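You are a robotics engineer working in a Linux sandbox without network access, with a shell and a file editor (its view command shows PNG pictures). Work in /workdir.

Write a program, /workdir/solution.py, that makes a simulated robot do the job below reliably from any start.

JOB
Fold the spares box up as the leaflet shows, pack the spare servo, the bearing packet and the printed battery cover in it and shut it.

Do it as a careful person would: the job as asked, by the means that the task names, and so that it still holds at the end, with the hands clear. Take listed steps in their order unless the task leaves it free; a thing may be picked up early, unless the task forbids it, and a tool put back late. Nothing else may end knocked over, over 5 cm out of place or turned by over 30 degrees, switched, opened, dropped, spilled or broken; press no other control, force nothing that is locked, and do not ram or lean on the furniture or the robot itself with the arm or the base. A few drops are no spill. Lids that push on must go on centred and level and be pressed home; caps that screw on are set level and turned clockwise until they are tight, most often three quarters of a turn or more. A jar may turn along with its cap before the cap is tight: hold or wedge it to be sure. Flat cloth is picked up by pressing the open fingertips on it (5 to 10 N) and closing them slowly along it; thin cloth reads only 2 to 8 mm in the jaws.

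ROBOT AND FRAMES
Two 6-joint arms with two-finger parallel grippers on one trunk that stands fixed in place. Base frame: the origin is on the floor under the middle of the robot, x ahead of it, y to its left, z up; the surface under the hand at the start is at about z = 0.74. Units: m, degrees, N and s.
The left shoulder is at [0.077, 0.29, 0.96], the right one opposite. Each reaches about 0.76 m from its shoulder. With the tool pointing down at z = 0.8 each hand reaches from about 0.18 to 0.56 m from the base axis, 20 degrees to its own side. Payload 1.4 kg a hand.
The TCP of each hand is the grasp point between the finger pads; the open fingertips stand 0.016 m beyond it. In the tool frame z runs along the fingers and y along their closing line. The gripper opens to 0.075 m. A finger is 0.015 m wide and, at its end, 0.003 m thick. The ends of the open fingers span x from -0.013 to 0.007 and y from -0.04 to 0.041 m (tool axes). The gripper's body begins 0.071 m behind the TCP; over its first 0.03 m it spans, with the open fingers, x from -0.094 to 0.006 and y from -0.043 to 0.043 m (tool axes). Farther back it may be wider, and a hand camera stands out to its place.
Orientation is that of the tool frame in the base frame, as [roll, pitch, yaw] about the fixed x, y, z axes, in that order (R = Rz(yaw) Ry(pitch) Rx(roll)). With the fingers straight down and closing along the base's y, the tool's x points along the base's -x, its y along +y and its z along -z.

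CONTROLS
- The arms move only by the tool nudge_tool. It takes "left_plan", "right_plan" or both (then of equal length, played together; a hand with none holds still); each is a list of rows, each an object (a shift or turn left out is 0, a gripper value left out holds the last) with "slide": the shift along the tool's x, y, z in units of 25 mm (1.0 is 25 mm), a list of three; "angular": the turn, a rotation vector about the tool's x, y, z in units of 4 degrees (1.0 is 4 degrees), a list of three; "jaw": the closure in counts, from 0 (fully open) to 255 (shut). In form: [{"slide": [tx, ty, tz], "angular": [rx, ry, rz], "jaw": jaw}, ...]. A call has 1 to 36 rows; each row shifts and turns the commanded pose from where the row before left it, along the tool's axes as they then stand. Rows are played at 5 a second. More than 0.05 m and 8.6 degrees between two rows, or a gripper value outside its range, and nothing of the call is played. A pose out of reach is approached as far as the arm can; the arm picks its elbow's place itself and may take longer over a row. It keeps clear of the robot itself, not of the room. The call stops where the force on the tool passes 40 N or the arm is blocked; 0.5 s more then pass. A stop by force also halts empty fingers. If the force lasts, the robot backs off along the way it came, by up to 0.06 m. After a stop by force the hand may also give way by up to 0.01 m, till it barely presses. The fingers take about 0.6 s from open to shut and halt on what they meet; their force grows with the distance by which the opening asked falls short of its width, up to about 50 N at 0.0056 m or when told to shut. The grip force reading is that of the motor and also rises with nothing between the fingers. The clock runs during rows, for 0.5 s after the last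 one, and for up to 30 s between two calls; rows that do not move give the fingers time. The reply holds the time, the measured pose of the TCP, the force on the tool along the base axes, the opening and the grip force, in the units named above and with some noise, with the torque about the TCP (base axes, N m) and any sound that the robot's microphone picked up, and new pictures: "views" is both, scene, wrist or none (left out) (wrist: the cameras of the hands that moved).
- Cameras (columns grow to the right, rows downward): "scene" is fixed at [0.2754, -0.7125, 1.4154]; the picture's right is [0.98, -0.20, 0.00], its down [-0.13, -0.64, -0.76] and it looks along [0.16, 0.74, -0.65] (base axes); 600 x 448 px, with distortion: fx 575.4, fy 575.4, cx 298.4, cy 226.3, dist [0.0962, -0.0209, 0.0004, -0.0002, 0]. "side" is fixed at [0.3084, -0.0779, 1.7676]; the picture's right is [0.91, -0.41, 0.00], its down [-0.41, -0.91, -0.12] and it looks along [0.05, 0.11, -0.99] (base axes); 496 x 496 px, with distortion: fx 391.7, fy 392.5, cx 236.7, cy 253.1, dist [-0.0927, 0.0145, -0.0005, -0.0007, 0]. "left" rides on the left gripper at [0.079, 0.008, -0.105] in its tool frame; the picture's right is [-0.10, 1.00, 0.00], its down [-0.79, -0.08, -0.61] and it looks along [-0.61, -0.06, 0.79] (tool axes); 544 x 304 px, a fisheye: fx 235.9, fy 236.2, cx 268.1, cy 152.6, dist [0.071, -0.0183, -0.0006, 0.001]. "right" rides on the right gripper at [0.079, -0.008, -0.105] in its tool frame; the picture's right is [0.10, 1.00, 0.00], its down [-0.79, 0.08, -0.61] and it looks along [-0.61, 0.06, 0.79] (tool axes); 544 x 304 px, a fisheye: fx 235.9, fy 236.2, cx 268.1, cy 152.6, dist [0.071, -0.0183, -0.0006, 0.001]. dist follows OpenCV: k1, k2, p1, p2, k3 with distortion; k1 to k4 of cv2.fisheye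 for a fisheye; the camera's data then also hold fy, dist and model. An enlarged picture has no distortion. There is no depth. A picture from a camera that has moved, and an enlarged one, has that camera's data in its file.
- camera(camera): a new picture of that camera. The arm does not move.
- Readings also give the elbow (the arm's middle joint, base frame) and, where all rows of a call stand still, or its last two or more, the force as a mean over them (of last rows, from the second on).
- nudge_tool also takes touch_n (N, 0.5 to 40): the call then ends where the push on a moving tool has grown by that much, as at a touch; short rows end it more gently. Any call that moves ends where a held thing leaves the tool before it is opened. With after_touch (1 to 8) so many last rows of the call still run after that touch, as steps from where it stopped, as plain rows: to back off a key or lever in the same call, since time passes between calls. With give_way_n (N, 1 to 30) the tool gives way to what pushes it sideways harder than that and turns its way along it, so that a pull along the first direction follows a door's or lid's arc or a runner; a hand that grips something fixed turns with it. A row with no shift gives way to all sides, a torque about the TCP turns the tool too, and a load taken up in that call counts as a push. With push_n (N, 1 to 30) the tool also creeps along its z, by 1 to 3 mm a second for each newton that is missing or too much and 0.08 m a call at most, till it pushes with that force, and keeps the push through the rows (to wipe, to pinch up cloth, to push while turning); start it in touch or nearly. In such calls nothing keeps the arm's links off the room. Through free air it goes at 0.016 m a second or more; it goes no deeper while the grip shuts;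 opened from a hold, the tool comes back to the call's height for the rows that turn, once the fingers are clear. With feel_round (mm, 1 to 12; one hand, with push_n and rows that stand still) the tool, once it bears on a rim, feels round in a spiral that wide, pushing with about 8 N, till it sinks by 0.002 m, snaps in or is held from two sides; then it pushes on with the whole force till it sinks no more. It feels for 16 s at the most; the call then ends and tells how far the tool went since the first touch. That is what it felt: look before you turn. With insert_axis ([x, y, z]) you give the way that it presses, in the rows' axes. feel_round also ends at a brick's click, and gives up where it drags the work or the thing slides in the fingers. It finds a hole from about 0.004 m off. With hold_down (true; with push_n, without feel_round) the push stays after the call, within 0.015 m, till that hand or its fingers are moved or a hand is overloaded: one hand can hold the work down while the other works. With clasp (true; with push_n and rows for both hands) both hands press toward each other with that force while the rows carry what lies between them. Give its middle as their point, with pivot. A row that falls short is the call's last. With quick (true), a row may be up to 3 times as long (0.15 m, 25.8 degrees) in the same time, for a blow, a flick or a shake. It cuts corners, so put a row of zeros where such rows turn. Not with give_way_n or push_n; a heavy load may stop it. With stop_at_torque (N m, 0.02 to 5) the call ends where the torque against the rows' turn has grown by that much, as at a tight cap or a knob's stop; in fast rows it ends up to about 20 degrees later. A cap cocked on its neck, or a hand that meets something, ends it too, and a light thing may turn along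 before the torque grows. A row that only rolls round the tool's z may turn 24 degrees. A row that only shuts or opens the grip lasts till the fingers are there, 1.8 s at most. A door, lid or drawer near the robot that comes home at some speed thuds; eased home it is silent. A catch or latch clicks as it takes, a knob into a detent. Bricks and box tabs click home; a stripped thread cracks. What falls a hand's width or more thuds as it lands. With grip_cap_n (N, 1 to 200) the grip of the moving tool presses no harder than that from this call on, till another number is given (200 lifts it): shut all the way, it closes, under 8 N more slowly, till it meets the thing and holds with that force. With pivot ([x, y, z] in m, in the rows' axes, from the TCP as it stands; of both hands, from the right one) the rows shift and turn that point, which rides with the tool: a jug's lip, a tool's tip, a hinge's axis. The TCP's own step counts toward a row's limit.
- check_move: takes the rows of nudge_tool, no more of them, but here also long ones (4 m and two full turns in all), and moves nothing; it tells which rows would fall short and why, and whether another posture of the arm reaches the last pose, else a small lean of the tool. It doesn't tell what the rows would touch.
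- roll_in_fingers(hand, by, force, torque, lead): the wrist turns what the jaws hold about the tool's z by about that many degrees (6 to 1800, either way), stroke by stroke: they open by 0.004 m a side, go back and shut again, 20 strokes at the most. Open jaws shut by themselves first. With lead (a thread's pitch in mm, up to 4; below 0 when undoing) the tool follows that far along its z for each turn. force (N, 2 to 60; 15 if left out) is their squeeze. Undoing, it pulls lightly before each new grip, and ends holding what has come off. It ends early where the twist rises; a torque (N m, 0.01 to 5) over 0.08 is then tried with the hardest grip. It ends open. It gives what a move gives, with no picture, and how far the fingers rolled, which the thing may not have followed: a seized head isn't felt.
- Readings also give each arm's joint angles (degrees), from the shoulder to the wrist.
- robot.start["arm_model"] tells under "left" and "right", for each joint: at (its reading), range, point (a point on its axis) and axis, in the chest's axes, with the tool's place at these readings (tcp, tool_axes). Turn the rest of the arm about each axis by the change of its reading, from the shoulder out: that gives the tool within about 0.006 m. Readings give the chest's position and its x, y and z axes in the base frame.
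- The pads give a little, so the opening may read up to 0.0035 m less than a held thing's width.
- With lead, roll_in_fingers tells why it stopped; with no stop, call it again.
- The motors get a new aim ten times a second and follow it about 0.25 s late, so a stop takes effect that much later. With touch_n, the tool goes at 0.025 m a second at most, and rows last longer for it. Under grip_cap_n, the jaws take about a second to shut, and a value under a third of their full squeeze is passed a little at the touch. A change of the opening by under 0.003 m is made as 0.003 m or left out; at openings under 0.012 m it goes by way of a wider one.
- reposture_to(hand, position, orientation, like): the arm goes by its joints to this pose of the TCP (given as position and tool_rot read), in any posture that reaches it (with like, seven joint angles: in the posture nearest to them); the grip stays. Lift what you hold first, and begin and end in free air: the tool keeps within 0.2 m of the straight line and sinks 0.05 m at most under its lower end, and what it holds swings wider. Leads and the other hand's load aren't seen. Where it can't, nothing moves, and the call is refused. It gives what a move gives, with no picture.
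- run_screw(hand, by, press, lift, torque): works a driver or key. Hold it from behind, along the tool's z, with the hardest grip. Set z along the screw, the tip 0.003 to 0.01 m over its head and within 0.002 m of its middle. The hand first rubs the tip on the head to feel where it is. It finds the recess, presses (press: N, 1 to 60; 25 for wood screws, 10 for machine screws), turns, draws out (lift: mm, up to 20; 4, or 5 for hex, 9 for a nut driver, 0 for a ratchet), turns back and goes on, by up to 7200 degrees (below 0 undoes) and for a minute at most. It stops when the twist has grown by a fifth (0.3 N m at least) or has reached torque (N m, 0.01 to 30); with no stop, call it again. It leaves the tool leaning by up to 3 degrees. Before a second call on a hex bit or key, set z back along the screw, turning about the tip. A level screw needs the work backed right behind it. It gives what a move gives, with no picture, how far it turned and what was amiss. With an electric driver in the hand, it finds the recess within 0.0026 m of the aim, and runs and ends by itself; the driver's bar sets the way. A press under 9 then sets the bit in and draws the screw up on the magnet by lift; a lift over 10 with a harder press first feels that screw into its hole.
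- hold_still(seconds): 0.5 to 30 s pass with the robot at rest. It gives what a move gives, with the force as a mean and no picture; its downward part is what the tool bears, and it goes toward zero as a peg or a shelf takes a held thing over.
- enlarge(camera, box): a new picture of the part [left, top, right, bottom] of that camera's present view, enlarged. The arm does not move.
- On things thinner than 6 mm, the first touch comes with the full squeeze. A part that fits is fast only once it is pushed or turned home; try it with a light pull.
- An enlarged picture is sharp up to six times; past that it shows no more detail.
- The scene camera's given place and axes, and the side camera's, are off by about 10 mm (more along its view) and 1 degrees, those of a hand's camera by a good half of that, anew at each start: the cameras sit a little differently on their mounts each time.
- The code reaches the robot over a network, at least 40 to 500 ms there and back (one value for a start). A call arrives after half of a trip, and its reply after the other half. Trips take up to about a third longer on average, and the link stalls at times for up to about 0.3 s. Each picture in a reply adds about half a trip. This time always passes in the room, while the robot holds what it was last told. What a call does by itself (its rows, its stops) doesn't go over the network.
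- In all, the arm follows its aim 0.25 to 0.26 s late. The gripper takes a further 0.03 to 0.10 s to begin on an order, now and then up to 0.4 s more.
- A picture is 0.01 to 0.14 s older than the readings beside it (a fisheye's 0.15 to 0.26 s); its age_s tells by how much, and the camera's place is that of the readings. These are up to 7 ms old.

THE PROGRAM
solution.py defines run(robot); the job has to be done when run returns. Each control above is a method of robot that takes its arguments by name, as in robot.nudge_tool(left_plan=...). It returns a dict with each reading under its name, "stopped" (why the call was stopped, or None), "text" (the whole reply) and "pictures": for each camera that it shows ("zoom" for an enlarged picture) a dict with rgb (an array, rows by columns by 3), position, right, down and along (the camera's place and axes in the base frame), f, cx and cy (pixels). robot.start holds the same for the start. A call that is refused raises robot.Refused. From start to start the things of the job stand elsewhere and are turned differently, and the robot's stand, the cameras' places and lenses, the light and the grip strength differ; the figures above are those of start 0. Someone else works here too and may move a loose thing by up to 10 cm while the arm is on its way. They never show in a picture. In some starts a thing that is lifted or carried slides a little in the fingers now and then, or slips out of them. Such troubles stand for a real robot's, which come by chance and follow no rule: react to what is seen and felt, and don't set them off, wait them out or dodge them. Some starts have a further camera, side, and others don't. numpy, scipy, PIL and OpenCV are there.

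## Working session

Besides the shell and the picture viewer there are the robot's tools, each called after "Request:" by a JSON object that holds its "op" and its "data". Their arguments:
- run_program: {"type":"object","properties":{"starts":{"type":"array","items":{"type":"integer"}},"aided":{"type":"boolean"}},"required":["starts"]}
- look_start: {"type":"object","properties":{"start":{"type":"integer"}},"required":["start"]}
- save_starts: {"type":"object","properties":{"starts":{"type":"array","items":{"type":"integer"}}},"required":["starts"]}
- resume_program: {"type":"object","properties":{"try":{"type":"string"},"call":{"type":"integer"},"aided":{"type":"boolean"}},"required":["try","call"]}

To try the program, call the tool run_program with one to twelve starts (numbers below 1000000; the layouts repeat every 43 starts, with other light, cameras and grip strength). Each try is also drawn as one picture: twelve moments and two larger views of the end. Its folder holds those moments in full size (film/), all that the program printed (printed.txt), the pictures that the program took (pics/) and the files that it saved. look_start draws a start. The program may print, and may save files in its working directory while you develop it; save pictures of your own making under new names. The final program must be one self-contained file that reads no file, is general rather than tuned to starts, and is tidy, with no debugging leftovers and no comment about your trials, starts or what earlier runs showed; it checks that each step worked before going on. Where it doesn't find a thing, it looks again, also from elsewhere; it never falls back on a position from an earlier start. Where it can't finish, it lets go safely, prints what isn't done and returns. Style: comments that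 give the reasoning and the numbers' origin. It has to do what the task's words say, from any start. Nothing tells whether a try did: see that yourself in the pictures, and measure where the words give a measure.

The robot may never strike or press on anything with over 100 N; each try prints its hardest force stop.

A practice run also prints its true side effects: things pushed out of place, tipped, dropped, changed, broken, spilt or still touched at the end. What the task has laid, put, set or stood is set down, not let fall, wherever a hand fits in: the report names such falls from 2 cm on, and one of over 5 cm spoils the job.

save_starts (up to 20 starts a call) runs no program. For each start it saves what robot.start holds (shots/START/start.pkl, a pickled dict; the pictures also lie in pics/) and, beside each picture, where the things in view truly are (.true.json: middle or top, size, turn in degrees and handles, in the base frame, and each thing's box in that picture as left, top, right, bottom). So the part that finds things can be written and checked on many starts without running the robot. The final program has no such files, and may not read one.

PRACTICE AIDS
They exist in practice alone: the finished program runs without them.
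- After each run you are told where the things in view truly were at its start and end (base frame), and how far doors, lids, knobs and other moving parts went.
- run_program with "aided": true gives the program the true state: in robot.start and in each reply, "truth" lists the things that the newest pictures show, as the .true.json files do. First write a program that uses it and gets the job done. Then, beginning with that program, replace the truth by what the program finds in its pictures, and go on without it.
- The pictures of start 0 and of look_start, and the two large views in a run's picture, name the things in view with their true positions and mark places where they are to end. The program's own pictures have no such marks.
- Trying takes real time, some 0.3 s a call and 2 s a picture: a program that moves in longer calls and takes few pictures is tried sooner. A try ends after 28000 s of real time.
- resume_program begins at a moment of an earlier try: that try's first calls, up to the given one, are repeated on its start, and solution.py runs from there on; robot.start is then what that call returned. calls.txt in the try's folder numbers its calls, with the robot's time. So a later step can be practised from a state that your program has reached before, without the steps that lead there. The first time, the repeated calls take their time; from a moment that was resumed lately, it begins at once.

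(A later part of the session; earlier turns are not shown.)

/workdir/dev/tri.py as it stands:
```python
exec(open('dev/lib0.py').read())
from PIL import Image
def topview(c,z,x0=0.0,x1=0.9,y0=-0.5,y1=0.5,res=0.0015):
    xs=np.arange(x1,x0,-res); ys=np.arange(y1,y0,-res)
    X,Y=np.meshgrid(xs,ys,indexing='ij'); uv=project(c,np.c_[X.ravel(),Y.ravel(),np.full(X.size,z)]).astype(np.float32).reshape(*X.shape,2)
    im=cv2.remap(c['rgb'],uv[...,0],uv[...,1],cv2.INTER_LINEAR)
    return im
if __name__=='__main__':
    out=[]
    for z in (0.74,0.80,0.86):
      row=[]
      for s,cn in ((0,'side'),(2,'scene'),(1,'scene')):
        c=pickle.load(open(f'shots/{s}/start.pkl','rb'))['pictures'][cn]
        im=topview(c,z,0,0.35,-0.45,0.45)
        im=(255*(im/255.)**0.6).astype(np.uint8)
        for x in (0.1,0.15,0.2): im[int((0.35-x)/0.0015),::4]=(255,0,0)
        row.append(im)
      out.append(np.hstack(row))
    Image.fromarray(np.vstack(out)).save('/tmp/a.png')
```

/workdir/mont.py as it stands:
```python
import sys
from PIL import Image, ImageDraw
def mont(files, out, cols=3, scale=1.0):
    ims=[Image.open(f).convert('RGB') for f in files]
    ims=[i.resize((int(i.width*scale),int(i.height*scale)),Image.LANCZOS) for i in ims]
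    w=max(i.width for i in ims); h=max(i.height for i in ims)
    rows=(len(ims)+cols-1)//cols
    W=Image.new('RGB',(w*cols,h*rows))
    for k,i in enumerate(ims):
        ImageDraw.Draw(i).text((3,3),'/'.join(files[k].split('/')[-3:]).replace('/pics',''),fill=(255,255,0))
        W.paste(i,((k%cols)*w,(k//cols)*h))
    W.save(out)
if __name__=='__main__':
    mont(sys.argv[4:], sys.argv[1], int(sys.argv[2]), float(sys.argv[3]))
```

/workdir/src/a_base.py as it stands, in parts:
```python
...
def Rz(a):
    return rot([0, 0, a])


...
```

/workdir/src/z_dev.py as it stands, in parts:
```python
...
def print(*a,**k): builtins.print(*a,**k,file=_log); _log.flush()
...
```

```bash
cd /workdir && cat src/b_vision.py src/z_dev.py; cat mk.sh lg; for f in 7 8 9 10 11 12 13; do echo "--- x$f"; cat dev/x$f.py; done
```

```text
# ------------------------------------------------------------- the box's shape
# Box frame: origin on the table under the middle of the base, u towards the lid, v to the
# left, z up. The outlines were measured in rectified pictures of the flat blank.

CARD = 1.6


def both_halves(half):
    return half + [(u, -v) for u, v in half[::-1]]


def list_panels():
    """name: (parent, a point of the crease, its axis, outline); parents come first."""
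    panels = {
        'base': (None, None, None, both_halves([(-62, 86), (62, 86)])),
        'front': ('base', (-62, 0), (0, 1, 0), both_halves([(-116, 87), (-62, 87)])),
        'top': ('front', (-116, 0), (0, 1, 0), both_halves([(-121, 83.7), (-116, 83.7)])),
        'inner': ('top', (-121, 0), (0, 1, 0), both_halves(
            [(-173.5, 30), (-175.3, 32), (-175.3, 63), (-173.5, 65), (-173.5, 81), (-121, 83.7)])),
        'back': ('base', (62, 0), (0, -1, 0), both_halves([(62, 86), (116, 86)])),
        'lid': ('back', (116, 0), (0, -1, 0), both_halves([(116, 82.7), (232.5, 82.7)])),
        'flap': ('lid', (232.5, 0), (0, -1, 0), both_halves([(232.5, 78), (279, 66.5)])),
    }
    ear = [(59.7, 88), (59.7, 138.5), (99.5, 138.5), (119, 128.5), (119, 88)]
    wing = [(121, 82.4), (122.5, 93), (128, 102), (138, 111), (152, 120), (172, 129.5),
            (209.5, 129.5), (227, 82.4)]
    for name, s in (('left', 1), ('right', -1)):
        side = [(-59.7, 86 * s), (-59.7, 140 * s), (59.7, 140 * s), (59.7, 86 * s)]
        panels[name + ' side'] = ('base', (0, 86 * s), (s, 0, 0), side)
        for end, e in (('front', -1), ('back', 1)):
            panels[f'{name} {end} ear'] = (name + ' side', (59.7 * e, 0), (0, -e, 0),
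                                           [(u * e, v * s) for u, v in ear])
        panels[name + ' wing'] = ('lid', (0, 82.4 * s), (s, 0, 0), [(u, v * s) for u, v in wing])
    return panels


PANELS = list_panels()


def fold(angles):
    """Each panel's pose in the box frame, given the creases' angles (flat if left out)."""
    poses = {'base': np.eye(4)}
    for name, (parent, point, axis, _) in PANELS.items():
        if parent:
            poses[name] = poses[parent] @ about((*point, CARD / 2), rot(vec(axis) * angles.get(name, 0)))
    return poses


def inside(outline, points):
    """Which of the points (..., 2) lie within an outline."""
    x, y = points[..., 0], points[..., 1]
    odd = np.zeros(x.shape, bool)
    for (x0, y0), (x1, y1) in zip(outline, outline[1:] + outline[:1]):
        if y0 != y1:
            odd ^= ((y0 > y) != (y1 > y)) & (x < x0 + (y - y0) * (x1 - x0) / (y1 - y0))
    return odd


def list_rims(spacing=5.0):
    """Points along all panels' rims: their panel's number, flat place and outward normal."""
    owner, points, normals = [], [], []
    for k, (_, _, _, outline) in enumerate(PANELS.values()):
        for a, b in zip(vec(outline), np.roll(vec(outline), -1, 0)):
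            length = np.linalg.norm(b - a)
            if length < 9:
                continue
            normal = vec(a[1] - b[1], b[0] - a[0]) / length
            if inside(outline, (a + b) / 2 + normal):
                normal = -normal
            for t in np.linspace(3, length - 3, int(length / spacing)) / length:
                owner.append(k)
                points.append((*(a + t * (b - a)), CARD / 2))
                normals.append((*normal, 0))
    return np.array(owner), vec(points), vec(normals)


RIM_OWNER, RIM_POINT, RIM_NORMAL = list_rims()


def covered(panel_poses, rays):
    """Which rays (..., 3) from a camera meet the card; the poses are in the camera's frame."""
    hit = np.zeros(rays.shape[:-1], bool)
    for name, M in panel_poses.items():
        eye, d = inv(M)[:3, 3], rays @ M[:3, :3]
        t = (CARD / 2 - eye[2]) / np.where(np.abs(d[..., 2]) < 1e-9, 1e-9, d[..., 2])
        hit |= (t > 0) & inside(PANELS[name][3], eye[:2] + t[..., None] * d[..., :2])
    return hit


# ------------------------------------------------------------------ pictures

class Picture:
    """A picture with its lens and pose, and per pixel: warmth, greenness, brightness, R - B."""

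    def __init__(self, data, arm=None):
        self.rgb, self.arm = data['rgb'], arm
        self.focal = vec(data['f'], data.get('fy', data['f']))
        self.centre = vec(data['cx'], data['cy'])
        self.dist, self.fisheye = data.get('dist'), data.get('model') == 'fisheye'
        axes = Rotation.from_matrix(vec(data['right'], data['down'], data['along']).T).as_matrix()
        self.pose = pose(axes, vec(data['position']) * 1e3)
        if arm:
            self.q, self.reading = arm.q, arm.reading
            self.nominal = inv(arm.reading) @ self.pose
            self.pose = self.pose_with(arm.offset, arm.mount)
        r, g, b = np.moveaxis(self.rgb.astype(np.float32), 2, 0)
        total = r + g + b + 20
        self.colour = np.dstack([(r - b) / total, (2 * g - r - b) / total, total / 3, r - b])

    def pose_with(self, offset, mount):
        return self.arm.corrected(self.q, self.reading, offset) @ self.nominal @ mount

    def bend(self, a):
        """The lens's radial law, of the angle (fisheye) or its tangent."""
        d, a2 = self.dist, np.minimum(a * a, 2.2)
        if d is None:
            return a
        if self.fisheye:
            return a * (1 + a2 * (d[0] + a2 * (d[1] + a2 * (d[2] + a2 * d[3]))))
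        return a * (1 + a2 * (d[0] + a2 * (d[1] + a2 * d[4])))

    def pixels(self, X):
        """Pixels of points given in the camera's frame."""
        r = np.maximum(np.hypot(X[..., 0], X[..., 1]), 1e-9)
        a = np.arctan2(r, X[..., 2]) if self.fisheye else r / np.maximum(X[..., 2], 1e-3)
        return X[..., :2] * (self.bend(a) / r)[..., None] * self.focal + self.centre

    def rays(self, pixels):
        """Unit rays, in the camera's frame, through pixels."""
        xy = (pixels - self.centre) / self.focal
        r = np.maximum(np.linalg.norm(xy, axis=-1), 1e-9)
        a = r
        for _ in range(5):
            a = a * r / self.bend(a)
        a = a if self.fisheye else np.arctan(a)
        return np.concatenate([xy * (np.sin(a) / r)[..., None], np.cos(a)[..., None]], -1)

    def at(self, pixels):
        """The colour figures at an (n, m, 2) array of pixels; zero outside the picture."""
        p = np.clip(pixels, -9, 9999).astype(np.float32)
        return cv2.remap(self.colour, p[..., 0], p[..., 1], cv2.INTER_LINEAR)

    def seen(self, points):
        """The colour figures at an (n, m, 3) array of points of the room."""
        return self.at(self.pixels(apply(inv(self.pose), points)))


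def cardness(colour, card):
    """0 to 1: how much a colour is like the card's (warmth, greenness)."""
    off = ((colour[..., 0] - card[0]) / 0.06) ** 4 + ((colour[..., 1] - card[1]) / 0.06) ** 4
    return np.exp(-0.5 * off) * np.clip((colour[..., 2] - 30) / 20, 0, 1)


def rims_in_camera(box, angles):
    """The rim points on the faces that a camera sees, their normals, and the panels' poses."""
    poses = {name: box @ M for name, M in fold(angles).items()}
    M = vec(list(poses.values()))[RIM_OWNER]
    X = np.einsum('nij,nj->ni', M[:, :3, :3], RIM_POINT) + M[:, :3, 3]
    face = M[:, :3, 2] * -np.sign(np.sum(M[:, :3, 2] * X, 1))[:, None]
    return X + face * CARD / 2, np.einsum('nij,nj->ni', M[:, :3, :3], RIM_NORMAL), face, poses


def card_colour(picture, box, angles):
    """The card's colour in this picture: the median of the tan pixels just inside its rims."""
    X, out, _, _ = rims_in_camera(box, angles)
    c = picture.at(picture.pixels(np.stack([X - 10 * out, X - 25 * out]))).reshape(-1, 4)
    c = c[(c[:, 2] > 55) & (c[:, 0] > 0.05) & (c[:, 0] < 0.3) & (np.abs(c[:, 1]) < 0.08)]
    return np.median(c[:, :2], 0) if len(c) > 20 else vec(0.15, 0.01)


def find_edges(picture, box, angles, card, reach):
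    """Looks across the box's expected outline, reach pixels each way, for the step from card
    to grey. Returns the rim points' numbers, the pixels found and the normals there."""
    X, out, face, poses = rims_in_camera(box, angles)
    p = picture.pixels(X)
    along = picture.pixels(X + np.cross(face, out)) - p
    n = along[:, ::-1] * (-1, 1) / (np.linalg.norm(along, axis=1)[:, None] + 1e-9)
    n *= np.sign(np.sum((picture.pixels(X + out) - p) * n, 1))[:, None]
    beyond = picture.rays(p[:, None] + n[:, None] * vec(3, 6)[:, None])
    k = np.nonzero((X[:, 2] > 20) & ~covered(poses, beyond).any(1))[0]
    if not len(k):
        return k, p[k], n[k]
    s = np.arange(-reach - 4, reach + 4.1, 0.5)
    colour = picture.at(p[k, None] + s[:, None] * n[k, None])
    middle = np.arange(8, len(s) - 8)

    def mean(a, first, last):
        return np.mean([a[:, middle + i] for i in range(first, last)], 0)

    like = cardness(colour, card)
    warmth = mean(colour[..., 0], 4, 9)
    # Fingers (dark) and the items (coloured) hide the card: their rims are not its edges.
    grey = (mean(colour[..., 2], 4, 9) > 0.5 * mean(colour[..., 2], -7, -2)) \
        & (warmth < card[0] - 0.07) & (warmth > -0.2)
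    slope = mean(colour[..., 3], -2, 0) - mean(colour[..., 3], 1, 3)
    score = slope * grey * (mean(like, -7, -2) - mean(like, 3, 8) > 0.55)
    score *= 1 - 0.3 * np.abs(s[middle]) / reach
    near = np.clip(score.argmax(1)[:, None] + np.arange(-3, 4), 0, len(middle) - 1)
    weight = np.take_along_axis(slope, near, 1)
    weight = np.maximum(weight - 0.4 * weight.max(1)[:, None], 0) + 1e-6
    shift = np.sum(weight * s[middle][near], 1) / weight.sum(1)
    found = score.max(1) > 3
    return k[found], (p[k] + shift[:, None] * n[k])[found], n[k][found]


def edge_misses(picture, box, angles, edges):
    k, found, n = edges
    return np.sum((picture.pixels(rims_in_camera(box, angles)[0][k]) - found) * n, 1)


def camera_from_blank(picture, box):
    """Where the camera truly was, judged by the flat blank's outline alone; None if unclear."""
    first = inv(picture.pose) @ box
    card, x = card_colour(picture, first, {}), np.zeros(6)
    for reach in (30, 16, 8, 4, 3):
        edges = find_edges(picture, twist(x) @ first, {}, card, reach)
        if len(edges[0]) < 60:
            return None
        x = least_squares(lambda x: np.r_[edge_misses(picture, twist(x) @ first, {}, edges),
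                                          x / vec(60, 60, 60, 15, 15, 15)],
                          x, loss='cauchy', f_scale=max(reach / 6, 0.5)).x
    misses = np.abs(edge_misses(picture, twist(x) @ first, {}, edges))
    return box @ inv(twist(x) @ first) if np.percentile(misses, 75) < 0.6 else None


# The open fingers' outermost corners as the hand's camera sees them, in the fingertip frame.
CORNERS = vec((5.9, -39.8, 0), (5.9, 39.8, 0))


def find_fingertips(pictures):
    """Pixels of the two black fingertips, in the median of several pictures of one hand."""
    grey = np.median([p.colour[..., 2] for p in pictures], 0)
    found = []
    for u, v in pictures[0].pixels(apply(inv(pictures[0].nominal), CORNERS)).astype(int):
        window = cv2.resize(grey[v - 32:v + 44, u - 32:u + 32], None, fx=4, fy=4,
                            interpolation=cv2.INTER_CUBIC)
        dark = window < (np.percentile(window, 5) + np.median(window[:32])) / 2
        labels = cv2.connectedComponents(dark.astype(np.uint8))[1]
        finger = labels == np.bincount(labels[-1], dark[-1]).argmax()
        top = np.argmax(finger.sum(1) >= 6)
        column = np.nonzero(finger[top + 8:top + 16])[1].mean()
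        found.append((column / 4 - 0.4 + u - 32, top / 4 - 0.5 + v - 32))
    return vec(found)


def calibrate(pictures, box):
    """Fits each arm's joint offsets and camera mount, and the blank's place, to pictures of
    the flat blank. Returns the blank's pose and the share of the pictures that agree."""
    arms = list(dict.fromkeys(p.arm for p in pictures))
    own = {arm: [p for p in pictures if p.arm is arm] for arm in arms}
    tips = {arm: find_fingertips(own[arm]) for arm in arms}
    views = [(p, camera_from_blank(p, box)) for p in pictures]
    views = [(p, inv(box) @ camera) for p, camera in views if camera is not None]

    def parts(x):
        return ({arm: (x[12 * i:12 * i + 6], twist(x[12 * i + 6:12 * i + 12]))
                 for i, arm in enumerate(arms)}, box @ twist([x[-3], x[-2], 0, 0, 0, x[-1]]))

    def view_misses(x):
        errors, blank = parts(x)
        to_tip = {arm: inv(own[arm][0].nominal @ errors[arm][1]) for arm in arms}
        # The arms repeat a pose to about 1.2 mm and 0.25 degrees.
        return vec([gap(p.pose_with(*errors[p.arm]) @ to_tip[p.arm], blank @ camera @ to_tip[p.arm])
                    for p, camera in views]) / vec(1.2, 1.2, 1.2, 0.25, 0.25, 0.25)

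    def misses(x):
        errors, _ = parts(x)
        fingers = [own[arm][0].pixels(apply(inv(own[arm][0].nominal @ errors[arm][1]), CORNERS))
                   - tips[arm] for arm in arms]
        # Expected sizes, from the task's figures: joints 2.5 degrees, mount 6 mm and 0.5 degrees.
        prior = x[:-3] / np.tile([2.5] * 6 + [6] * 3 + [0.5] * 3, len(arms))
        return np.r_[view_misses(x).ravel(), np.ravel(fingers) / 0.5, prior, x[-3:] / 100]

    if any(sum(p.arm is arm for p, _ in views) < 3 for arm in arms):
        return box, 0.0
    x = least_squares(misses, np.zeros(12 * len(arms) + 3), loss='soft_l1').x
    errors, blank = parts(x)
    for arm in arms:
        arm.offset, arm.mount = errors[arm]
    for p in pictures:
        p.pose = p.pose_with(*errors[p.arm])
    return blank, np.sum(np.abs(view_misses(x)).max(1) < 4) / len(pictures)


def track(pictures, box, angles, doubts, slip=10.0):
    """Fits the box's place on the table (off by about slip mm) and the creases named in doubts
    (off by about so many degrees) to the outline in the pictures.

    Returns the pose, all angles, each fitted angle's spread and the number of edge points."""
    names = list(doubts)
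    spread = np.r_[slip, slip, slip / 2, [doubts[n] for n in names],
                   np.tile([1.2] * 3 + [0.25] * 3, len(pictures))]

    def state(x):
        x = x * spread
        placed = box @ twist([x[0], x[1], 0, 0, 0, x[2]])
        cameras = x[3 + len(names):].reshape(-1, 6)
        folded = {**angles, **{n: angles.get(n, 0) + a for n, a in zip(names, x[3:])}}
        return placed, folded, [twist(c) @ inv(p.pose) @ placed for p, c in zip(pictures, cameras)]

    def misses(x):
        _, folded, views = state(x)
        return np.concatenate([edge_misses(p, v, folded, e) for p, v, e in zip(pictures, views, edges)])

    x = np.zeros(len(spread))
    cards = [card_colour(p, v, angles) for p, v in zip(pictures, state(x)[2])]
    for reach in (24, 12, 6, 3):
        _, folded, views = state(x)
        edges = [find_edges(p, v, folded, c, reach) for p, v, c in zip(pictures, views, cards)]
        for _ in range(3):
            # Gauss-Newton with Cauchy weights; neighbouring edge points err alike, hence 1 px.
            r = misses(x)
            J = np.stack([(misses(x + 0.01 * d) - r) / 0.01 for d in np.eye(len(x))], 1)
            w = 1 / (1 + (r / max(reach / 5, 0.7)) ** 2) / max(reach / 5, 1) ** 2
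            information = J.T @ (J * w[:, None]) + np.eye(len(x))
            x = x - np.linalg.solve(information, J.T @ (w * r) + x)
    placed, folded, _ = state(x)
    sigma = np.sqrt(np.diag(np.linalg.inv(information))) * spread
    return placed, folded, dict(zip(names, sigma[3:])), int(np.sum(np.abs(misses(x)) < 1.5))


# ---- dev harness
import builtins, pickle, time, traceback
np.set_printoptions(precision=1, suppress=True, linewidth=200)
_log=open('log.txt','a')
def print(*a,**k): builtins.print(*a,**k,file=_log); _log.flush()
SHORT={'left side':'Ls','right side':'Rs','left front ear':'Lfe','right front ear':'Rfe','left back ear':'Lbe','right back ear':'Rbe','front wall':'fr','wall top':'top','inner wall':'in','back wall':'bk','lid':'lid','left lid wing':'Lw','right lid wing':'Rw','lid flap':'fl'}
NAME={'front wall':'front','wall top':'top','inner wall':'inner','back wall':'back','left lid wing':'left wing','right lid wing':'right wing','lid flap':'flap'}
class Dev(Job):
    calls=0; X=np.eye(4); quiet=()
    def call(self,control,**k):
        r=super().call(control,**k); self.calls+=1; self.absorb(r)
        ex=[l for l in r.get('text','').split('\n') if not l.startswith(('t:','left_','right_','chest','left joints','right joints','stops so far','stopped'))]
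        if (ex and control!='enlarge') or r.get('stopped'): print('   NOTE',self.calls,r.get('stopped'),ex)
        return r
    def absorb(self,r):
        if 'truth' in r:
            self.fresh=set()
            for t in r['truth'] or []: self.truth[t['name']]=t; self.fresh.add(t['name'])
    def true_box(self):
        t=self.truth['spares box']; yaw=t['yaw']+90
        s=self.truth.get('spares box right side') or self.truth.get('spares box left side')
        for n,sg in (('right',-1),('left',1)):
            if f'spares box {n} side' in self.fresh:
                a=vec(self.truth[f'spares box {n} side']['axis'])*sg; y2=np.degrees(np.arctan2(a[1],a[0])); yaw=(yaw+y2)/2 if abs(yaw-y2)<2 else yaw; break
        return self.X@on_table(t['centre'][0]*1e3,t['centre'][1]*1e3,yaw)
    def true_angles(self):
        return {NAME.get(n[11:],n[11:]):t['now'] for n,t in self.truth.items() if n.startswith('spares box ') and 'now' in t}
    def cheat(self): self.box=self.true_box(); self.angles=self.true_angles()
    def note(self,tag,*arms):
        s=f'{self.calls:3d} {tag:10s}'
        if 'spares box' in self.truth:
            B=self.true_box(); t=self.truth['spares box']
            s+=' '+' '.join(f"{SHORT[n[11:]]}{'' if n in self.fresh else '?'}={t['now']:.0f}" for n,t in sorted(self.truth.items()) if n[11:] in SHORT and n.startswith('spares') and abs(t['now'])>0.5 and not (self.quiet and SHORT[n[11:]] in self.quiet and abs(t['now']-90)<3))
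            s+=f" | dbox{gap(self.box,B)[[0,1,5]]} z{t['centre'][2]*1e3-741:.0f} t{t['tilt']}"
        else: B=self.box
        for a in arms:
            M=inv(B)@a.now
            s+=f" | {a.name[0].upper()}{M[:3,3]} lag{gap(a.now,a.aim).round(0)} w{a.width:.0f} g{a.grip:.0f} F{a.force.round(0)}"
        print(s)
    def snap(self,where=(0,0,30),half=110,cam='scene'):
        c=Picture(self.cams[cam]); u,v=c.pixels(apply(inv(c.pose),apply(self.box,where))); H,W=c.rgb.shape[:2]; hv=half*H/W
        u=np.clip(u,half,W-half); v=np.clip(v,hv,H-hv)
        self.call('enlarge',camera=cam,box=[int(u-half),int(v-hv),int(u+half),int(v+hv)])
    def save(self,tag):
        d={k:v for k,v in self.__dict__.items() if k not in('robot','left','right','arms','reply')}
        pickle.dump((d,self.left.__dict__,self.right.__dict__),open(f'ck_{tag}.pkl','wb'))
        print(f'== checkpoint {tag} call {self.calls} t={self.reply.get("t")}')
def begin(robot,ck=None):
    if ck is None:
        j=Dev(robot); j.truth={}; j.fresh=set(); j.absorb(robot.start); j.cams=dict(robot.start['pictures']); return j
    d,l,r=pickle.load(open(ck,'rb')); j=Dev.__new__(Dev); j.__dict__.update(d); j.robot=robot; j.reply=robot.start
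    j.left,j.right=Arm.__new__(Arm),Arm.__new__(Arm); j.left.__dict__.update(l); j.right.__dict__.update(r); j.arms=(j.left,j.right)
    return j
def run(robot):
    try: experiment(robot)
    except Exception: print(traceback.format_exc())
#!/bin/sh
cat src/a_base.py src/b_vision.py src/c_steps.py src/z_dev.py dev/$1.py > solution.py && python3 -m py_compile solution.py
#!/bin/sh
d=$(ls -d runs/* | tail -1); n=${d%%_*}; for x in ${n}_*; do echo "# $x"; sed -e "s/ [LR]w?\?=9[45]//g" -e "s/ z0 t0//" -e "s/  */ /g" -e "s/\.\([] ]\)/\1/g" -e "s/-0\([] ]\)/0\1/g" $x/log.txt | cut -c1-${1:-260}; done
--- x7
def experiment(robot):
    j=begin(robot,'/workdir/runs/035_start6/ck_tipped.pkl'); L,R=j.arms
    j.cheat(); j.grip_wall(L)
    j.cheat(); j.roll_front(R)
    j.park(R); j.let_go(L); j.park(L); j.snap(); j.note('end'); j.save('front')
--- x8
def experiment(robot):
    j=begin(robot,'/workdir/runs/021_start6/ck_drag.pkl'); L,R=j.arms
    j.cheat(); j.hold(L); j.cheat(); j.fold_up(R,0,86,54,120,168,extra=7); j.park(R); j.unhold(L); j.park(L)
    j.cheat(); j.hold(R); j.cheat(); j.fold_up(L,0,86,54,120,161,extra=5); j.park(L); j.unhold(R); j.park(R); j.save('sides')
    for arm in (L,R):
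        o=j.other(arm); j.cheat(); j.hold(o,-88,width=30,force=22)
        j.cheat(); j.turn_ear(arm,1,j.angles[arm.name+' back ear'],120,out=30)
        j.cheat(); j.pinch_ear(arm,1)
        j.park(arm); j.unhold(o); j.park(o)
    j.save('back')
    for arm in (R,L):
        o=j.other(arm); j.cheat(); j.hold(o,112,width=30,force=22)
        j.cheat(); j.turn_ear(arm,-1,j.angles[arm.name+' front ear'],60)
        j.cheat(); j.turn_ear(arm,-1,55,167,Rz(180)@DOWN,42)
        j.park(arm); j.unhold(o); j.park(o)
    j.snap(); j.note('end'); j.save('ears')
--- x9
def experiment(robot):
    j=begin(robot,'/workdir/runs/038_start6/ck_front.pkl'); L,R=j.arms; j.quiet='fr in top Lbe Lfe Ls Rbe Rfe Rs'.split()
    j.cheat(); j.grip_wall(L,press=0); j.carry(L,on_table(305,0,0)); j.let_go(L,90); j.note('carried',L); j.park(L); j.save('carried')
    for arm in (R,L):
        o=j.other(arm); j.cheat(); j.hold(o,170,lean=5)
        j.cheat(); j.fold_up(arm,182,82.4,47.1,106,176,lean=12,extra=3); j.park(arm); j.unhold(o); j.park(o)
    j.snap((100,0,30),140); j.note('wings'); j.save('wings')
--- x10
def experiment(robot):
    j=begin(robot,'/workdir/runs/041_start6/ck_wings.pkl'); L,R=j.arms; j.quiet='fr in top Lbe Lfe Ls Rbe Rfe Rs'.split()
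    j.cheat(); j.grip_wall(L,press=0); j.carry(L,on_table(350,0,0)); j.let_go(L,90); j.note('carried',L)
    j.cheat(); j.crease_back(L,on_table(375,0,0)); j.park(L); j.snap((100,0,30),140); j.note('back'); j.save('open')
    j.cheat(); j.swing_lid(R,L); j.save('down')
--- x11
def experiment(robot):
    j=begin(robot,'/workdir/runs/042_start6/ck_open.pkl'); L,R=j.arms; j.quiet='fr in top Lbe Lfe Ls Rbe Rfe Rs'.split()
    j.cheat()
    for name,arm,W,v,turn,lean in (('printed battery cover',R,44,-47,0,10),('spare servo',L,41,48,0,-10),('bearing packet',L,56,0,-90,0)):
        t=j.truth[name]; yaw=t['yaw']+(90 if name[0]=='p' else 0)+turn; M=j.X@on_table(t['centre'][0]*1e3,t['centre'][1]*1e3,yaw)
        x,y=M[:2,3]; base=np.degrees(np.arctan2(y-290*arm.side,x-77)); yaw=(yaw_of(M)-base+90)%180-90+base
        print(name,x,y,yaw,t)
        Rg=Rz(yaw)@DOWN
        j.move({arm:[Way(pose(Rg,(x,y,TABLE+110)),OPEN)]},step=30,turn=7,rest=3,views='wrist')
        j.move({arm:[pose(Rg,(x,y,TABLE+40))]},step=20,rest=3,views='wrist')
        j.call('enlarge',camera=arm.name,box=[170,80,370,200])
        j.move({arm:[pose(Rg,(x,y,TABLE+5))]},step=8,rest=1)
        j.move({arm:[Way(width=0)]},rest=5,grip_cap_n=15); j.note('grip',arm)
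        j.move({arm:[pose(Rg,(x,y,TABLE+80))]},step=15); j.note('lift',arm)
        Rp=Rx(-lean)@Rz(turn)@DOWN
        def over(z,w=None): return Way(j.box@pose(Rp,(3,v+(z-5)*np.tan(np.radians(lean))*(z<80),z)),w)
        j.move({arm:[over(82)]},step=20,rest=1)
        j.move({arm:[over(55),over(20)]},step=10)
        j.move({arm:[over(6+abs(lean)*0.4)]},step=4,rest=1); j.note('down',arm)
        w=arm.width+7
        j.move({arm:[Way(width=w)]},rest=3); j.note('open',arm)
        j.move({arm:[over(60),over(100)]},step=12); j.park(arm)
        t=j.truth[name]; print('   placed',inv(j.true_box())@j.X@np.r_[vec(t['centre'])*1e3,1],t['yaw']-j.truth['spares box']['yaw'],t['tilt'])
    j.snap((0,0,30),90); j.note('packed'); j.save('packed')
--- x12
def experiment(robot):
    j=begin(robot,'/workdir/runs/043_start6/ck_packed.pkl'); L,R=j.arms; j.quiet='fr in top Lbe Lfe Ls Rbe Rfe Rs'.split()
    j.cheat(); j.swing_lid(R,L); j.save('down')
    j.cheat()
    if j.angles['lid']<75: return
    j.tuck_flap(L,R); j.park(L,R); j.call('hold_still',seconds=10); j.snap((0,0,30),90); j.note('end')
--- x13
def experiment(robot):
    j=begin(robot,'/workdir/runs/045_start6/ck_down.pkl'); L,R=j.arms; j.quiet='fr in top Lbe Lfe Ls Rbe Rfe Rs'.split()
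    j.cheat(); j.tuck_flap(L,R); j.park(L,R); j.call('hold_still',seconds=10); j.snap((0,0,30),90); j.note('end')
```

View /workdir/start0/pics/000_scene.png

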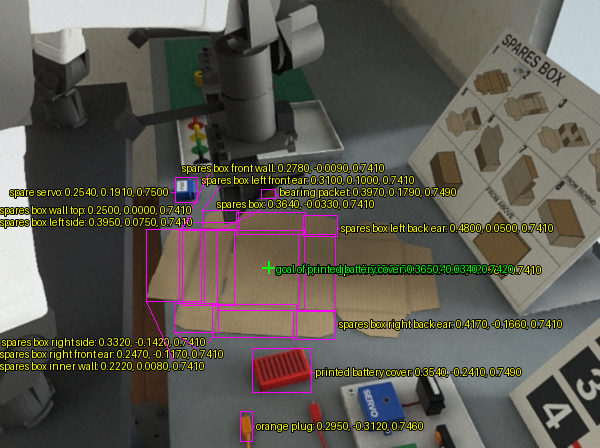

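```bash
cd /workdir && ls runs/045_start6 runs/045_start6/pics runs/045_start6/film runs/046_start6 runs/047_start6; tail -30 runs/045_start6/printed.txt; tail -25 runs/045_start6/calls.txt | cut -c1-200
```

```text
runs/045_start6:
calls.txt
ck_down.pkl
film
film.png
log.txt
pics
printed.txt
solution.py

runs/045_start6/film:
00_641s.png
01_641s.png
02_675s.png
03_675s.png
04_675s.png
05_675s.png
06_712s.png
07_712s.png
08_712s.png
09_712s.png
10_730s.png
11_730s.png

runs/045_start6/pics:
317_zoom.json
317_zoom.png
327_zoom.json
327_zoom.png
341_zoom.json
341_zoom.png
344_zoom.json
344_zoom.png
349_zoom.json
349_zoom.png
358_zoom.json
358_zoom.png

runs/046_start6:
calls.txt
ck_bent.pkl
film
film.png
log.txt
pics
printed.txt
solution.py

runs/047_start6:
calls.txt
film
film.png
log.txt
pics
printed.txt
solution.py
271 677.4 s nudge_tool
272 679.1 s nudge_tool
273 683.1 s nudge_tool
274 685.4 s nudge_tool
275 686.9 s nudge_tool
276 688.4 s nudge_tool
277 689.7 s nudge_tool
278 691.3 s nudge_tool
279 691.5 s enlarge
280 693.3 s nudge_tool
281 695.1 s nudge_tool
282 695.3 s enlarge
283 697.4 s nudge_tool
284 698.7 s nudge_tool
285 700.0 s nudge_tool
286 702.0 s nudge_tool
287 702.2 s enlarge
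288 704.2 s nudge_tool
289 708.0 s nudge_tool
290 711.7 s nudge_tool
291 713.3 s nudge_tool
292 714.6 s nudge_tool
293 718.4 s nudge_tool
294 729.1 s hold_still
295 729.3 s enlarge
```

```bash
cd /workdir && ls runs/046_start6/pics runs/047_start6/pics && python3 mont.py /tmp/a.png 3 0.7 runs/045_start6/pics/*.png && cat runs/046_start6/log.txt | cut -c1-250 | head -50
```

```text
runs/046_start6/pics:
343_zoom.json
343_zoom.png
350_zoom.json
350_zoom.png
354_zoom.json
354_zoom.png
360_zoom.json
360_zoom.png
366_zoom.json
366_zoom.png

runs/047_start6/pics:
339_zoom.json
339_zoom.png
342_zoom.json
342_zoom.png
345_zoom.json
345_zoom.png
350_zoom.json
350_zoom.png
359_zoom.json
359_zoom.png
273 bent       bk=91 Lbe=127 Lw=94 lid=86 fl=43 Rbe=122 Rw=95 | dbox[ 1.1 10.   0.3] z0 t0 | L[-84.9  23.9  41.6] lag[ 0. -3.  0. -0.  0.  0.] w0 g0 F[-6.  3. 13.]
274 bent off   bk=90 Lw=94 lid=88 fl=12 Rw=94 | dbox[ 1.1 10.   0.3] z0 t0 | L[-116.5   20.4   99.3] lag[-0.  0.  1.  1.  0. -0.] w0 g0 F[ 1.  0. -2.]
275 lid free   bk=85 Lw=94 lid=62 fl=14 Rw=94 | dbox[ 1.1 10.   0.3] z0 t0 | R[ -4.7 -51.2 107.7] lag[ 2.  1.  6.  1. -0.  0.] w0 g30 F[-5. -0.  0.]
== checkpoint bent call 275 t=687.2
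277 behind     bk=82 Lw=94 lid=53 fl=14 Rw=94 | dbox[-7.   2.1 -2.1] z0 t0 | R[90.6 12.2  4.9] lag[-0. -1.  1. -0. -0.  0.] w0 g30 F[ 4.  2. -2.]
278 post       bk=82 Lw=94 lid=53 fl=14 Rw=94 | dbox[-7.   2.1 -2.1] z0 t0 | R[88.9 10.9 -1. ] lag[ 2.  0.  1. -0.  0.  0.] w0 g30 F[ 3.  2. 17.]
   NOTE 279 None ['left hand out of reach, approached as far as the arm can: row 5 (row 5: the arm would meet the other arm; short by 0.004 m and 5.0 degrees)']
279 at end     bk=82 Lw=94 lid=53 fl=14 Rw=94 | dbox[-7.   2.1 -2.1] z0 t0 | L[-107.4   -1.7  100.4] lag[0. 0. 0. 0. 0. 0.] w0 g0 F[-0.  2.  0.]
   NOTE 281 None ['left hand out of reach, approached as far as the arm can: row 1 (row 1: the arm would meet the other arm; short by 0.007 m and 1.0 degrees)']
281 end 38     bk=82 Lw=94 lid=53 fl=14 Rw?=94 | dbox[-7.   2.1 -2.1] z0 t0 | L[-107.3   -1.7  100.5] lag[0. 0. 0. 0. 0. 0.] w0 g0 F[-1.  1.  0.]
   NOTE 282 None ['left hand out of reach, approached as far as the arm can: row 1 (row 1: the arm would meet the other arm; short by 0.008 m and 0.0 degrees)']
282 end 50     bk=82 Lw=94 lid=53 fl=14 Rw?=94 | dbox[-7.   2.1 -2.1] z0 t0 | L[-107.2   -1.7  100.5] lag[0. 0. 0. 0. 0. 0.] w0 g0 F[-1.  1. -0.]
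   NOTE 283 None ['left hand out of reach, approached as far as the arm can: row 1 (row 1: the arm would meet the other arm; short by 0.007 m and 1.0 degrees)']
283 end 65     bk=82 Lw=94 lid=53 fl=14 Rw?=94 | dbox[-7.   2.1 -2.1] z0 t0 | L[-107.1   -1.7  100.5] lag[0. 0. 0. 0. 0. 0.] w0 g0 F[-1.  1. -0.]
284 end 80     bk=82 Lw=94 lid=51 fl=22 Rw=94 | dbox[-8.   2.1 -2.4] z0 t0 | L[-44.   -4.7  72.8] lag[-14.  -5.  -2.  -1.   3.  -2.] w0 g0 F[-2.  1.  2.]
285 end 95     bk=82 Lw=94 lid=49 fl=38 Rw=94 | dbox[-8.   2.1 -2.4] z0 t0 | L[-36.3  -4.2  65.8] lag[-11.  -5.  -3.  -1.   2.  -2.] w0 g0 F[-2.  1.  3.]
286 end 107    bk=81 Lw=94 lid=50 fl=48 Rw=94 | dbox[-9.   2.1 -2.4] z0 t0 | L[-29.1  -3.1  59.3] lag[-7. -6. -2. -1.  2. -1.] w0 g0 F[-3.  1.  3.]
288 dropped    bk=81 Lw?=94 lid=50 fl=61 Rw=94 | dbox[-9.   2.1 -2.4] z0 t0 | L[-28.1  -4.   48.4] lag[-8. -5. -2. -1.  2. -1.] w0 g0 F[-1.  0.  2.]
289 relaxed    bk=81 Lw?=94 lid=51 fl=63 Rw=94 | dbox[-9.   2.1 -2.4] z0 t0 | L[-34.3  -6.2  43.8] lag[-2. -3.  3. -1.  1. -0.] w0 g0 F[-0. -0.  1.]
291 no post    bk=81 Lw=94 lid=52 fl=61 Rw=94 | dbox[-7.   2.1 -3.2] z0 t0 | L[-36.7  -6.5  43.4] lag[-2. -3.  3. -1.  1. -0.] w0 g0 F[-1. -1.  1.]
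293 lid 28     bk=83 Lw=94 lid=56 fl=52 Rw=94 | dbox[-6.   2.1 -3.2] z0 t0 | R[  8.4 -38.5 112.3] lag[-12.  -4. -13.  -3.   2.   1.] w0 g30 F[ 3. -1.  2.] | L[-38.4  -6.5  42.8] lag[-1. -3.  4. -1.  1. -0.] w0 g0 F[-1.  0.  3.]
294 lid 20     bk=83 Lw=94 lid=56 fl=52 Rw=94 | dbox[-6.   2.1 -3.2] z0 t0 | R[ 15.2 -35.3 104.3] lag[-24.  -8. -16.  -4.   5.   1.] w0 g29 F[7. 1. 6.] | L[-38.6  -6.5  42.9] lag[-1. -3.  4. -1.  1. -0.] w0 g0 F[-2.  1.  4.]
295 lid 12     bk=83 Lw=94 lid=56 fl=52 Rw=94 | dbox[-6.   2.1 -3.2] z0 t0 | R[ 22.3 -33.2  97.1] lag[-35. -10. -21.  -4.   8.   1.] w0 g29 F[7. 0. 8.] | L[-38.7  -6.5  42.9] lag[-1. -3.  4. -1.  1. -0.] w0 g0 F[-2.  1.  3.]
297 out        bk=89 Lw=94 lid=66 fl=-15 Rw=94 | dbox[-13.    3.2  -6.1] z0 t0 | R[ 13.  -41.5  81.7] lag[-17.  -2.  -6.   0.   5.   1.] w0 g29 F[ 2. -0.  3.]
298 shut       bk=90 Lw=94 lid=91 fl=-67 Rw=94 | dbox[-13.    3.2  -7.2] z0 t0 | R[  5.6 -45.   52.7] lag[-11.   1.   5.   1.   4.   0.] w0 g30 F[ 2. -0.  7.]
299 off        bk=84 Lw=94 lid=58 fl=-32 Rw=94 | dbox[-14.    2.2  -7.2] z0 t0 | R[ -4.5 -44.5 118.7] lag[-0.  1.  1.  1.  0.  0.] w0 g30 F[ 3.  1. -2.]
302 end        bk?=84 Lw=94 lid?=58 fl=-32 Rw=94 | dbox[-14.    1.2  -7.2] z0 t0
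```

View /tmp/a.png

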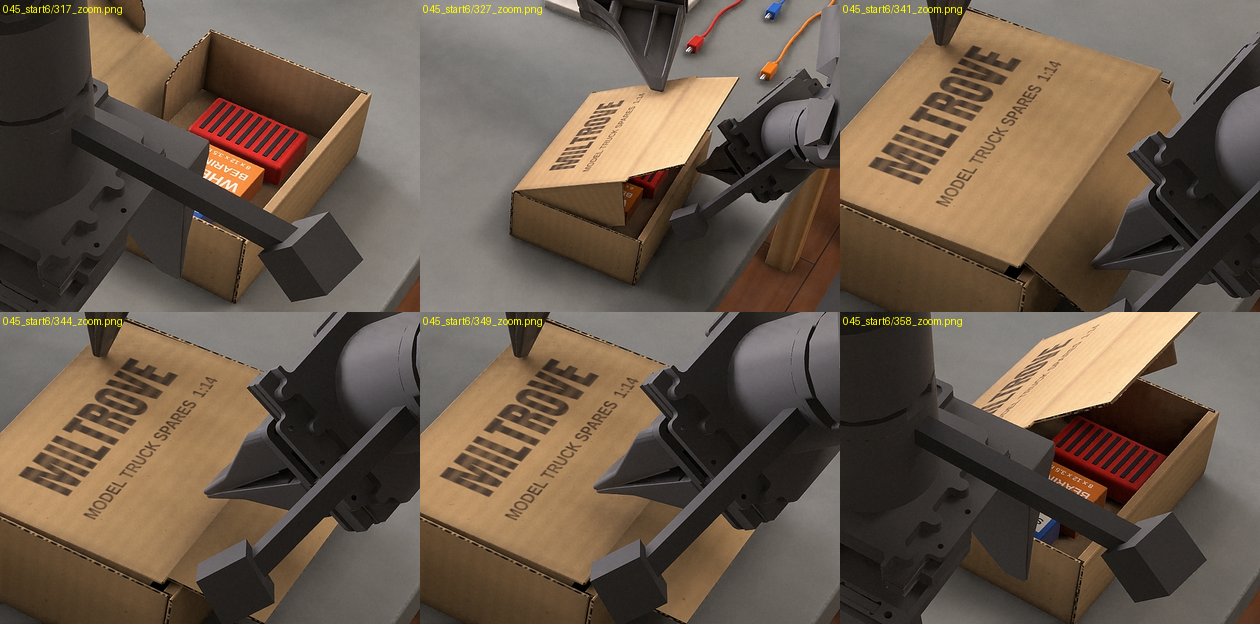

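```bash
cd /workdir
python3 - <<'E'
import json
d=json.load(open('shots/6/pics/000_scene.true.json'))
for t in d['things']:
    if 'spares' in t['name'] or 'goal' in t['name']: print(t)
print([k for k in d])
E
cat dev/k2.py; cat runs/041_start6/log.txt | cut -c1-220 | tail -30
```

```text
{'name': 'spares box', 'centre': [0.373, 0.037, 0.741], 'size': [0.172, 0.124, 0.002], 'yaw': -91.0, 'tilt': 0, 'foot_top_z': [0.74, 0.742], 'box': [335, 209, 465, 309]}
{'name': 'spares box inside', 'top': [0.374, 0.037, 0.742], 'size': [0.146, 0.091], 'yaw': -91.0}
{'name': 'spares box right front ear', 'centre': [0.281, -0.074, 0.741], 'handles': [[0.259, -0.069, 0.741]], 'moves': 'turns', 'axis': [0.02, 1.0, 0.0], 'pivot': [0.311, -0.075, 0.741], 'now': -0.0, 'shut_open': [90.0, 0.0], 'box': [463, 222, 511, 257]}
{'name': 'spares box left side', 'centre': [0.375, 0.15, 0.741], 'moves': 'turns', 'axis': [1.0, -0.02, 0.0], 'pivot': [0.375, 0.123, 0.741], 'now': -0.0, 'shut_open': [90.0, 0.0], 'box': [314, 269, 406, 332]}
{'name': 'spares box left front ear', 'centre': [0.286, 0.152, 0.741], 'handles': [[0.263, 0.141, 0.741]], 'moves': 'turns', 'axis': [0.02, 1.0, 0.0], 'pivot': [0.315, 0.152, 0.741], 'now': -0.0, 'shut_open': [90.0, 0.0], 'box': [386, 309, 444, 351]}
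{'name': 'spares box right side', 'centre': [0.37, -0.076, 0.741], 'moves': 'turns', 'axis': [-1.0, 0.02, 0.0], 'pivot': [0.371, -0.049, 0.741], 'now': -0.0, 'shut_open': [90.0, 0.0], 'box': [396, 193, 478, 240]}
{'name': 'spares box front wall', 'centre': [0.284, 0.039, 0.741], 'moves': 'turns', 'axis': [0.02, 1.0, 0.0], 'pivot': [0.311, 0.039, 0.741], 'now': -0.0, 'shut_open': [90.0, 0.0], 'box': [407, 241, 498, 329]}
{'name': 'spares box wall top', 'centre': [0.254, 0.04, 0.741], 'moves': 'turns', 'axis': [0.02, 1.0, 0.0], 'pivot': [0.257, 0.04, 0.741], 'now': -0.0, 'shut_open': [90.0, 0.0], 'box': [444, 257, 500, 329]}
{'name': 'spares box inner wall', 'centre': [0.225, 0.04, 0.741], 'handles': [[0.206, 0.041, 0.741]], 'moves': 'turns', 'axis': [0.02, 1.0, 0.0], 'pivot': [0.252, 0.04, 0.741], 'now': -0.0, 'shut_open': [90.0, 0.0], 'box': [447, 258, 534, 348]}
{'name': 'spares box left back ear', 'centre': [0.464, 0.148, 0.741], 'handles': [[0.486, 0.137, 0.741]], 'moves': 'turns', 'axis': [-0.02, -1.0, 0.0], 'pivot': [0.435, 0.149, 0.741], 'now': 0.0, 'shut_open': [90.0, 0.0], 'box': [288, 253, 330, 290]}
{'name': 'spares box right back ear', 'centre': [0.459, -0.077, 0.741], 'handles': [[0.481, -0.074, 0.741]], 'moves': 'turns', 'axis': [-0.02, -1.0, 0.0], 'pivot': [0.43, -0.078, 0.741], 'now': 0.0, 'shut_open': [90.0, 0.0], 'box': [378, 185, 412, 209]}
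['time_s', 'things']
import pickle,sys
exec(open('src/a_base.py').read())
st=pickle.load(open('shots/6/start.pkl','rb')); A=Arm('right',st); print(A.range.T)
np.set_printoptions(precision=0,suppress=True,linewidth=200)
def grip(beta,phi,c,r=28):
    H=vec(62-116.5*np.cos(np.radians(beta)),0,54.8+116.5*np.sin(np.radians(beta)))
    g=phi-beta
    F=pose(Ry(-g),H)   # local -x = towards the flap's end
    return F@pose(Rz(c)@Rx(90)@DOWN,(-r,-64,0))
for x,y,yaw in ((375,0,0),(375,-50,0),(375,30,0),(400,0,-20),(400,0,-40)):
  for c in (0,10,20,30):
    q=vec(40,20,90,70,20,40); out=[]
    for phi in (0,25,50,75,102):
        M=on_table(x,y,yaw)@grip(25,phi,c)
        q,e=A.solve(M,q); q,e=A.solve(M,q); out.append(f'{q[3:]}{e:.0f}')
    print(x,y,yaw,c,*out,q[:3],'cam z',apply(M,(79,0,-121))[2].round()-740)
165 wall       Lw=1 Rw?=1 | dbox[ 1.  -0.   0.3] z0 t0 | L[-1.4 84.5 23.3] lag[ 1.  1.  1.  0. -0. -0.] w1 g52 F[-2.  2. -0.]
167 carried    Lw=1 Rw?=1 | dbox[ 0.5 -0.6  0.1] z0 t0 | L[ 0.6 87.4 95.5] lag[-1. -1. -0.  0.  0. -0.] w36 g0 F[-1.  0. -2.]
== checkpoint carried call 168 t=436.7
171 hold       Lw=1 Rw=1 | dbox[0. 0. 0.] z0 t0 | L[162.2  42.9  -1.1] lag[ 8. -3.  1. -1. -2. -1.] w57 g0 F[ 1.  0. 24.]
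176 r 19       Lw=1 | dbox[0. 0. 0.] z0 t0 | R[173.6 -54.   50.1] lag[  8. -35.  -6.  -6.  -0.  -2.] w74 g0 F[ 4.  2. -1.]
177 back       Lw=1 | dbox[0. 0. 0.] z0 t0 | R[181.4 -95.8  55.1] lag[ 1. -2. -2. -1.  0.  0.] w74 g0 F[0. 0. 1.]
181 r 20       Lw=1 Rw=1 | dbox[0. 0. 0.] z0 t0 | R[174.8 -56.1  48.1] lag[  7. -33.  -4.  -6.  -0.  -2.] w74 g0 F[ 3.  1. -1.]
182 back       Lw=1 Rw=1 | dbox[0. 0. 0.] z0 t0 | R[180.3 -96.3  53.9] lag[ 2. -1. -1. -0. -0.  0.] w74 g0 F[-4. -2. -0.]
186 r 9        Lw=1 Rw=32 | dbox[0. 0. 0.] z0 t0 | R[178.4 -82.2  39.2] lag[ 4. -7.  5. -2. -1. -0.] w75 g2 F[-2. -4. -0.]
187 most       Lw=1 Rw=172 | dbox[0. 0. 0.] z0 t0 | R[176.  -35.7   7.3] lag[ 6. -0. -2.  0. -1. -0.] w20 g0 F[-2. -2.  9.]
188 folded     Lw=1 Rw=95 | dbox[0. 0. 0.] z0 t0 | R[178.9 -95.8  92.3] lag[ 3.  1.  3. -0. -0.  0.] w74 g0 F[-2. -0. -1.]
194 hold       Lw=1 Rw=95 | dbox[0. 0. 0.] z0 t0 | R[158.8 -41.6  -2.7] lag[11.  2.  3.  1. -2.  1.] w56 g0 F[ 1. -1. 24.]
199 r 5        Lw=22 Rw=95 | dbox[0. 0. 0.] z0 t0 | L[179.9  87.6  36. ] lag[ 2.  1.  8.  0. -0.  0.] w75 g2 F[ 6.  4. -0.]
200 most       Lw=172 Rw=95 | dbox[0. 0. 0.] z0 t0 | L[177.8  35.    8.3] lag[ 4.  1. -3.  1. -1. -0.] w20 g0 F[-3.  2.  9.]
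201 folded     Lw=94 Rw=95 | dbox[0. 0. 0.] z0 t0 | L[182.9  95.6  92.9] lag[-1. -1.  3.  0. -0.  0.] w74 g0 F[-2.  0. -1.]
205 wings      Lw?=94 Rw?=95 | dbox[-1.  0.  0.] z0 t0
== checkpoint wings call 205 t=None
```

```bash
cd /workdir && cat dev/lay.py && python3 - <<'E'
import json,glob
for s in range(20):
    T={}
    for f in glob.glob(f'shots/{s}/pics/*.true.json'):
        for t in json.load(open(f))['things']: T[t['name']]=t
    def c(n):
        t=T.get(n); return '     -     ' if not t else f"({t['centre'][0]*1e3:.0f},{t['centre'][1]*1e3:.0f},{t['yaw']:.0f})"
    tray=[n for n in T if 'tray' in n]
    print(s,'box',c('spares box'),'servo',c('spare servo'),'packet',c('bearing packet'),'cover',c('printed battery cover'),'side' if glob.glob(f'shots/{s}/pics/*side.png') else '')
print([n for n in T if 'spares' not in n])
E
```

```text
import sys
exec(open('dev/tri.py').read().split("if __name__")[0].replace("exec(open('dev/lib0.py').read())","exec(open('dev/lib0.py').read().split('import builtins')[0])"))
ims=[]
for s in map(int,sys.argv[1:]):
    c=pickle.load(open(f'shots/{s}/start.pkl','rb'))['pictures']['side']
    im=topview(c,0.74,0.1,0.9,-0.55,0.55,0.0025)
    im=(255*(im/255.)**0.7).astype(np.uint8).copy()
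    for x in (0.2,0.4,0.6,0.8): im[int((0.9-x)/0.0025),::6]=(255,0,0)
    for y in (-0.4,-0.2,0,0.2,0.4): im[::6,int((0.55-y)/0.0025)]=(255,0,0)
    cv2.putText(im,str(s),(5,20),0,0.7,(255,255,0),2)
    ims.append(im)
Image.fromarray(np.vstack([np.hstack(ims[i:i+4]) for i in range(0,len(ims),4)])).save('/tmp/a.png')
0 box (364,-33,-106) servo (254,191,-93) packet (397,179,-88) cover (354,-241,-85) side
1 box (391,93,-90) servo (327,283,-10) packet (438,278,166) cover (293,-112,-59) side
2 box (308,34,-97) servo (231,191,-51) packet (330,208,-26) cover (316,-186,-123) side
3 box (349,38,-61) servo (279,243,92) packet (390,245,-96) cover (258,-188,87) side
4 box (331,-39,-102) servo (287,201,-77) packet (386,155,-130) cover (284,-198,-170) side
5 box (477,-84,-96) servo (356,74,-107) packet (542,99,-104) cover (466,-293,-123) side
6 box (373,37,-91) servo (334,242,-49) packet (511,222,95) cover (392,-167,151) side
7 box (383,81,-87) servo (199,134,96) packet (326,212,7) cover (272,-228,-99) side
8 box (336,21,-58) servo (307,200,13) packet (406,205,106) cover (376,-231,-15) side
9 box (466,41,-115) servo (406,229,-3) packet (695,123,-173) cover (487,-180,62) side
10 box (414,-74,-71) servo (353,140,65) packet (482,156,-93) cover (322,-289,-101) side
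11 box (369,61,-61) servo (316,241,-44) packet (580,241,49) cover (475,-143,-144) side
12 box (367,16,-73) servo (380,191,155) packet (488,203,-39) cover (426,-181,80) side
13 box (373,-63,-122) servo (270,148,41) packet (512,93,-178) cover (311,-278,148) side
14 box (328,16,-111) servo (269,178,143) packet (571,186,-152) cover (270,-217,29) side
15 box (380,-7,-113) servo (264,201,165) packet (407,200,156) cover (300,-211,-62) side
16 box (360,77,-84) servo (261,242,43) packet (441,235,-147) cover (469,-127,129) side
17 box (362,11,-118) servo (540,193,170) packet (460,192,-119) cover (383,-212,-94) side
18 box (339,16,-108) servo (302,189,158) packet (502,186,-54) cover (325,-230,-123) side
19 box (408,-87,-66) servo (241,122,26) packet (507,135,111) cover (393,-267,41) side
['spare servo', 'bearing packet', 'printed battery cover', 'red plug']
```

```bash
cd /workdir && python3 dev/lay.py 0 1 2 3 4 5 6 7 9 11 13 14
```

```text
(no output)
```

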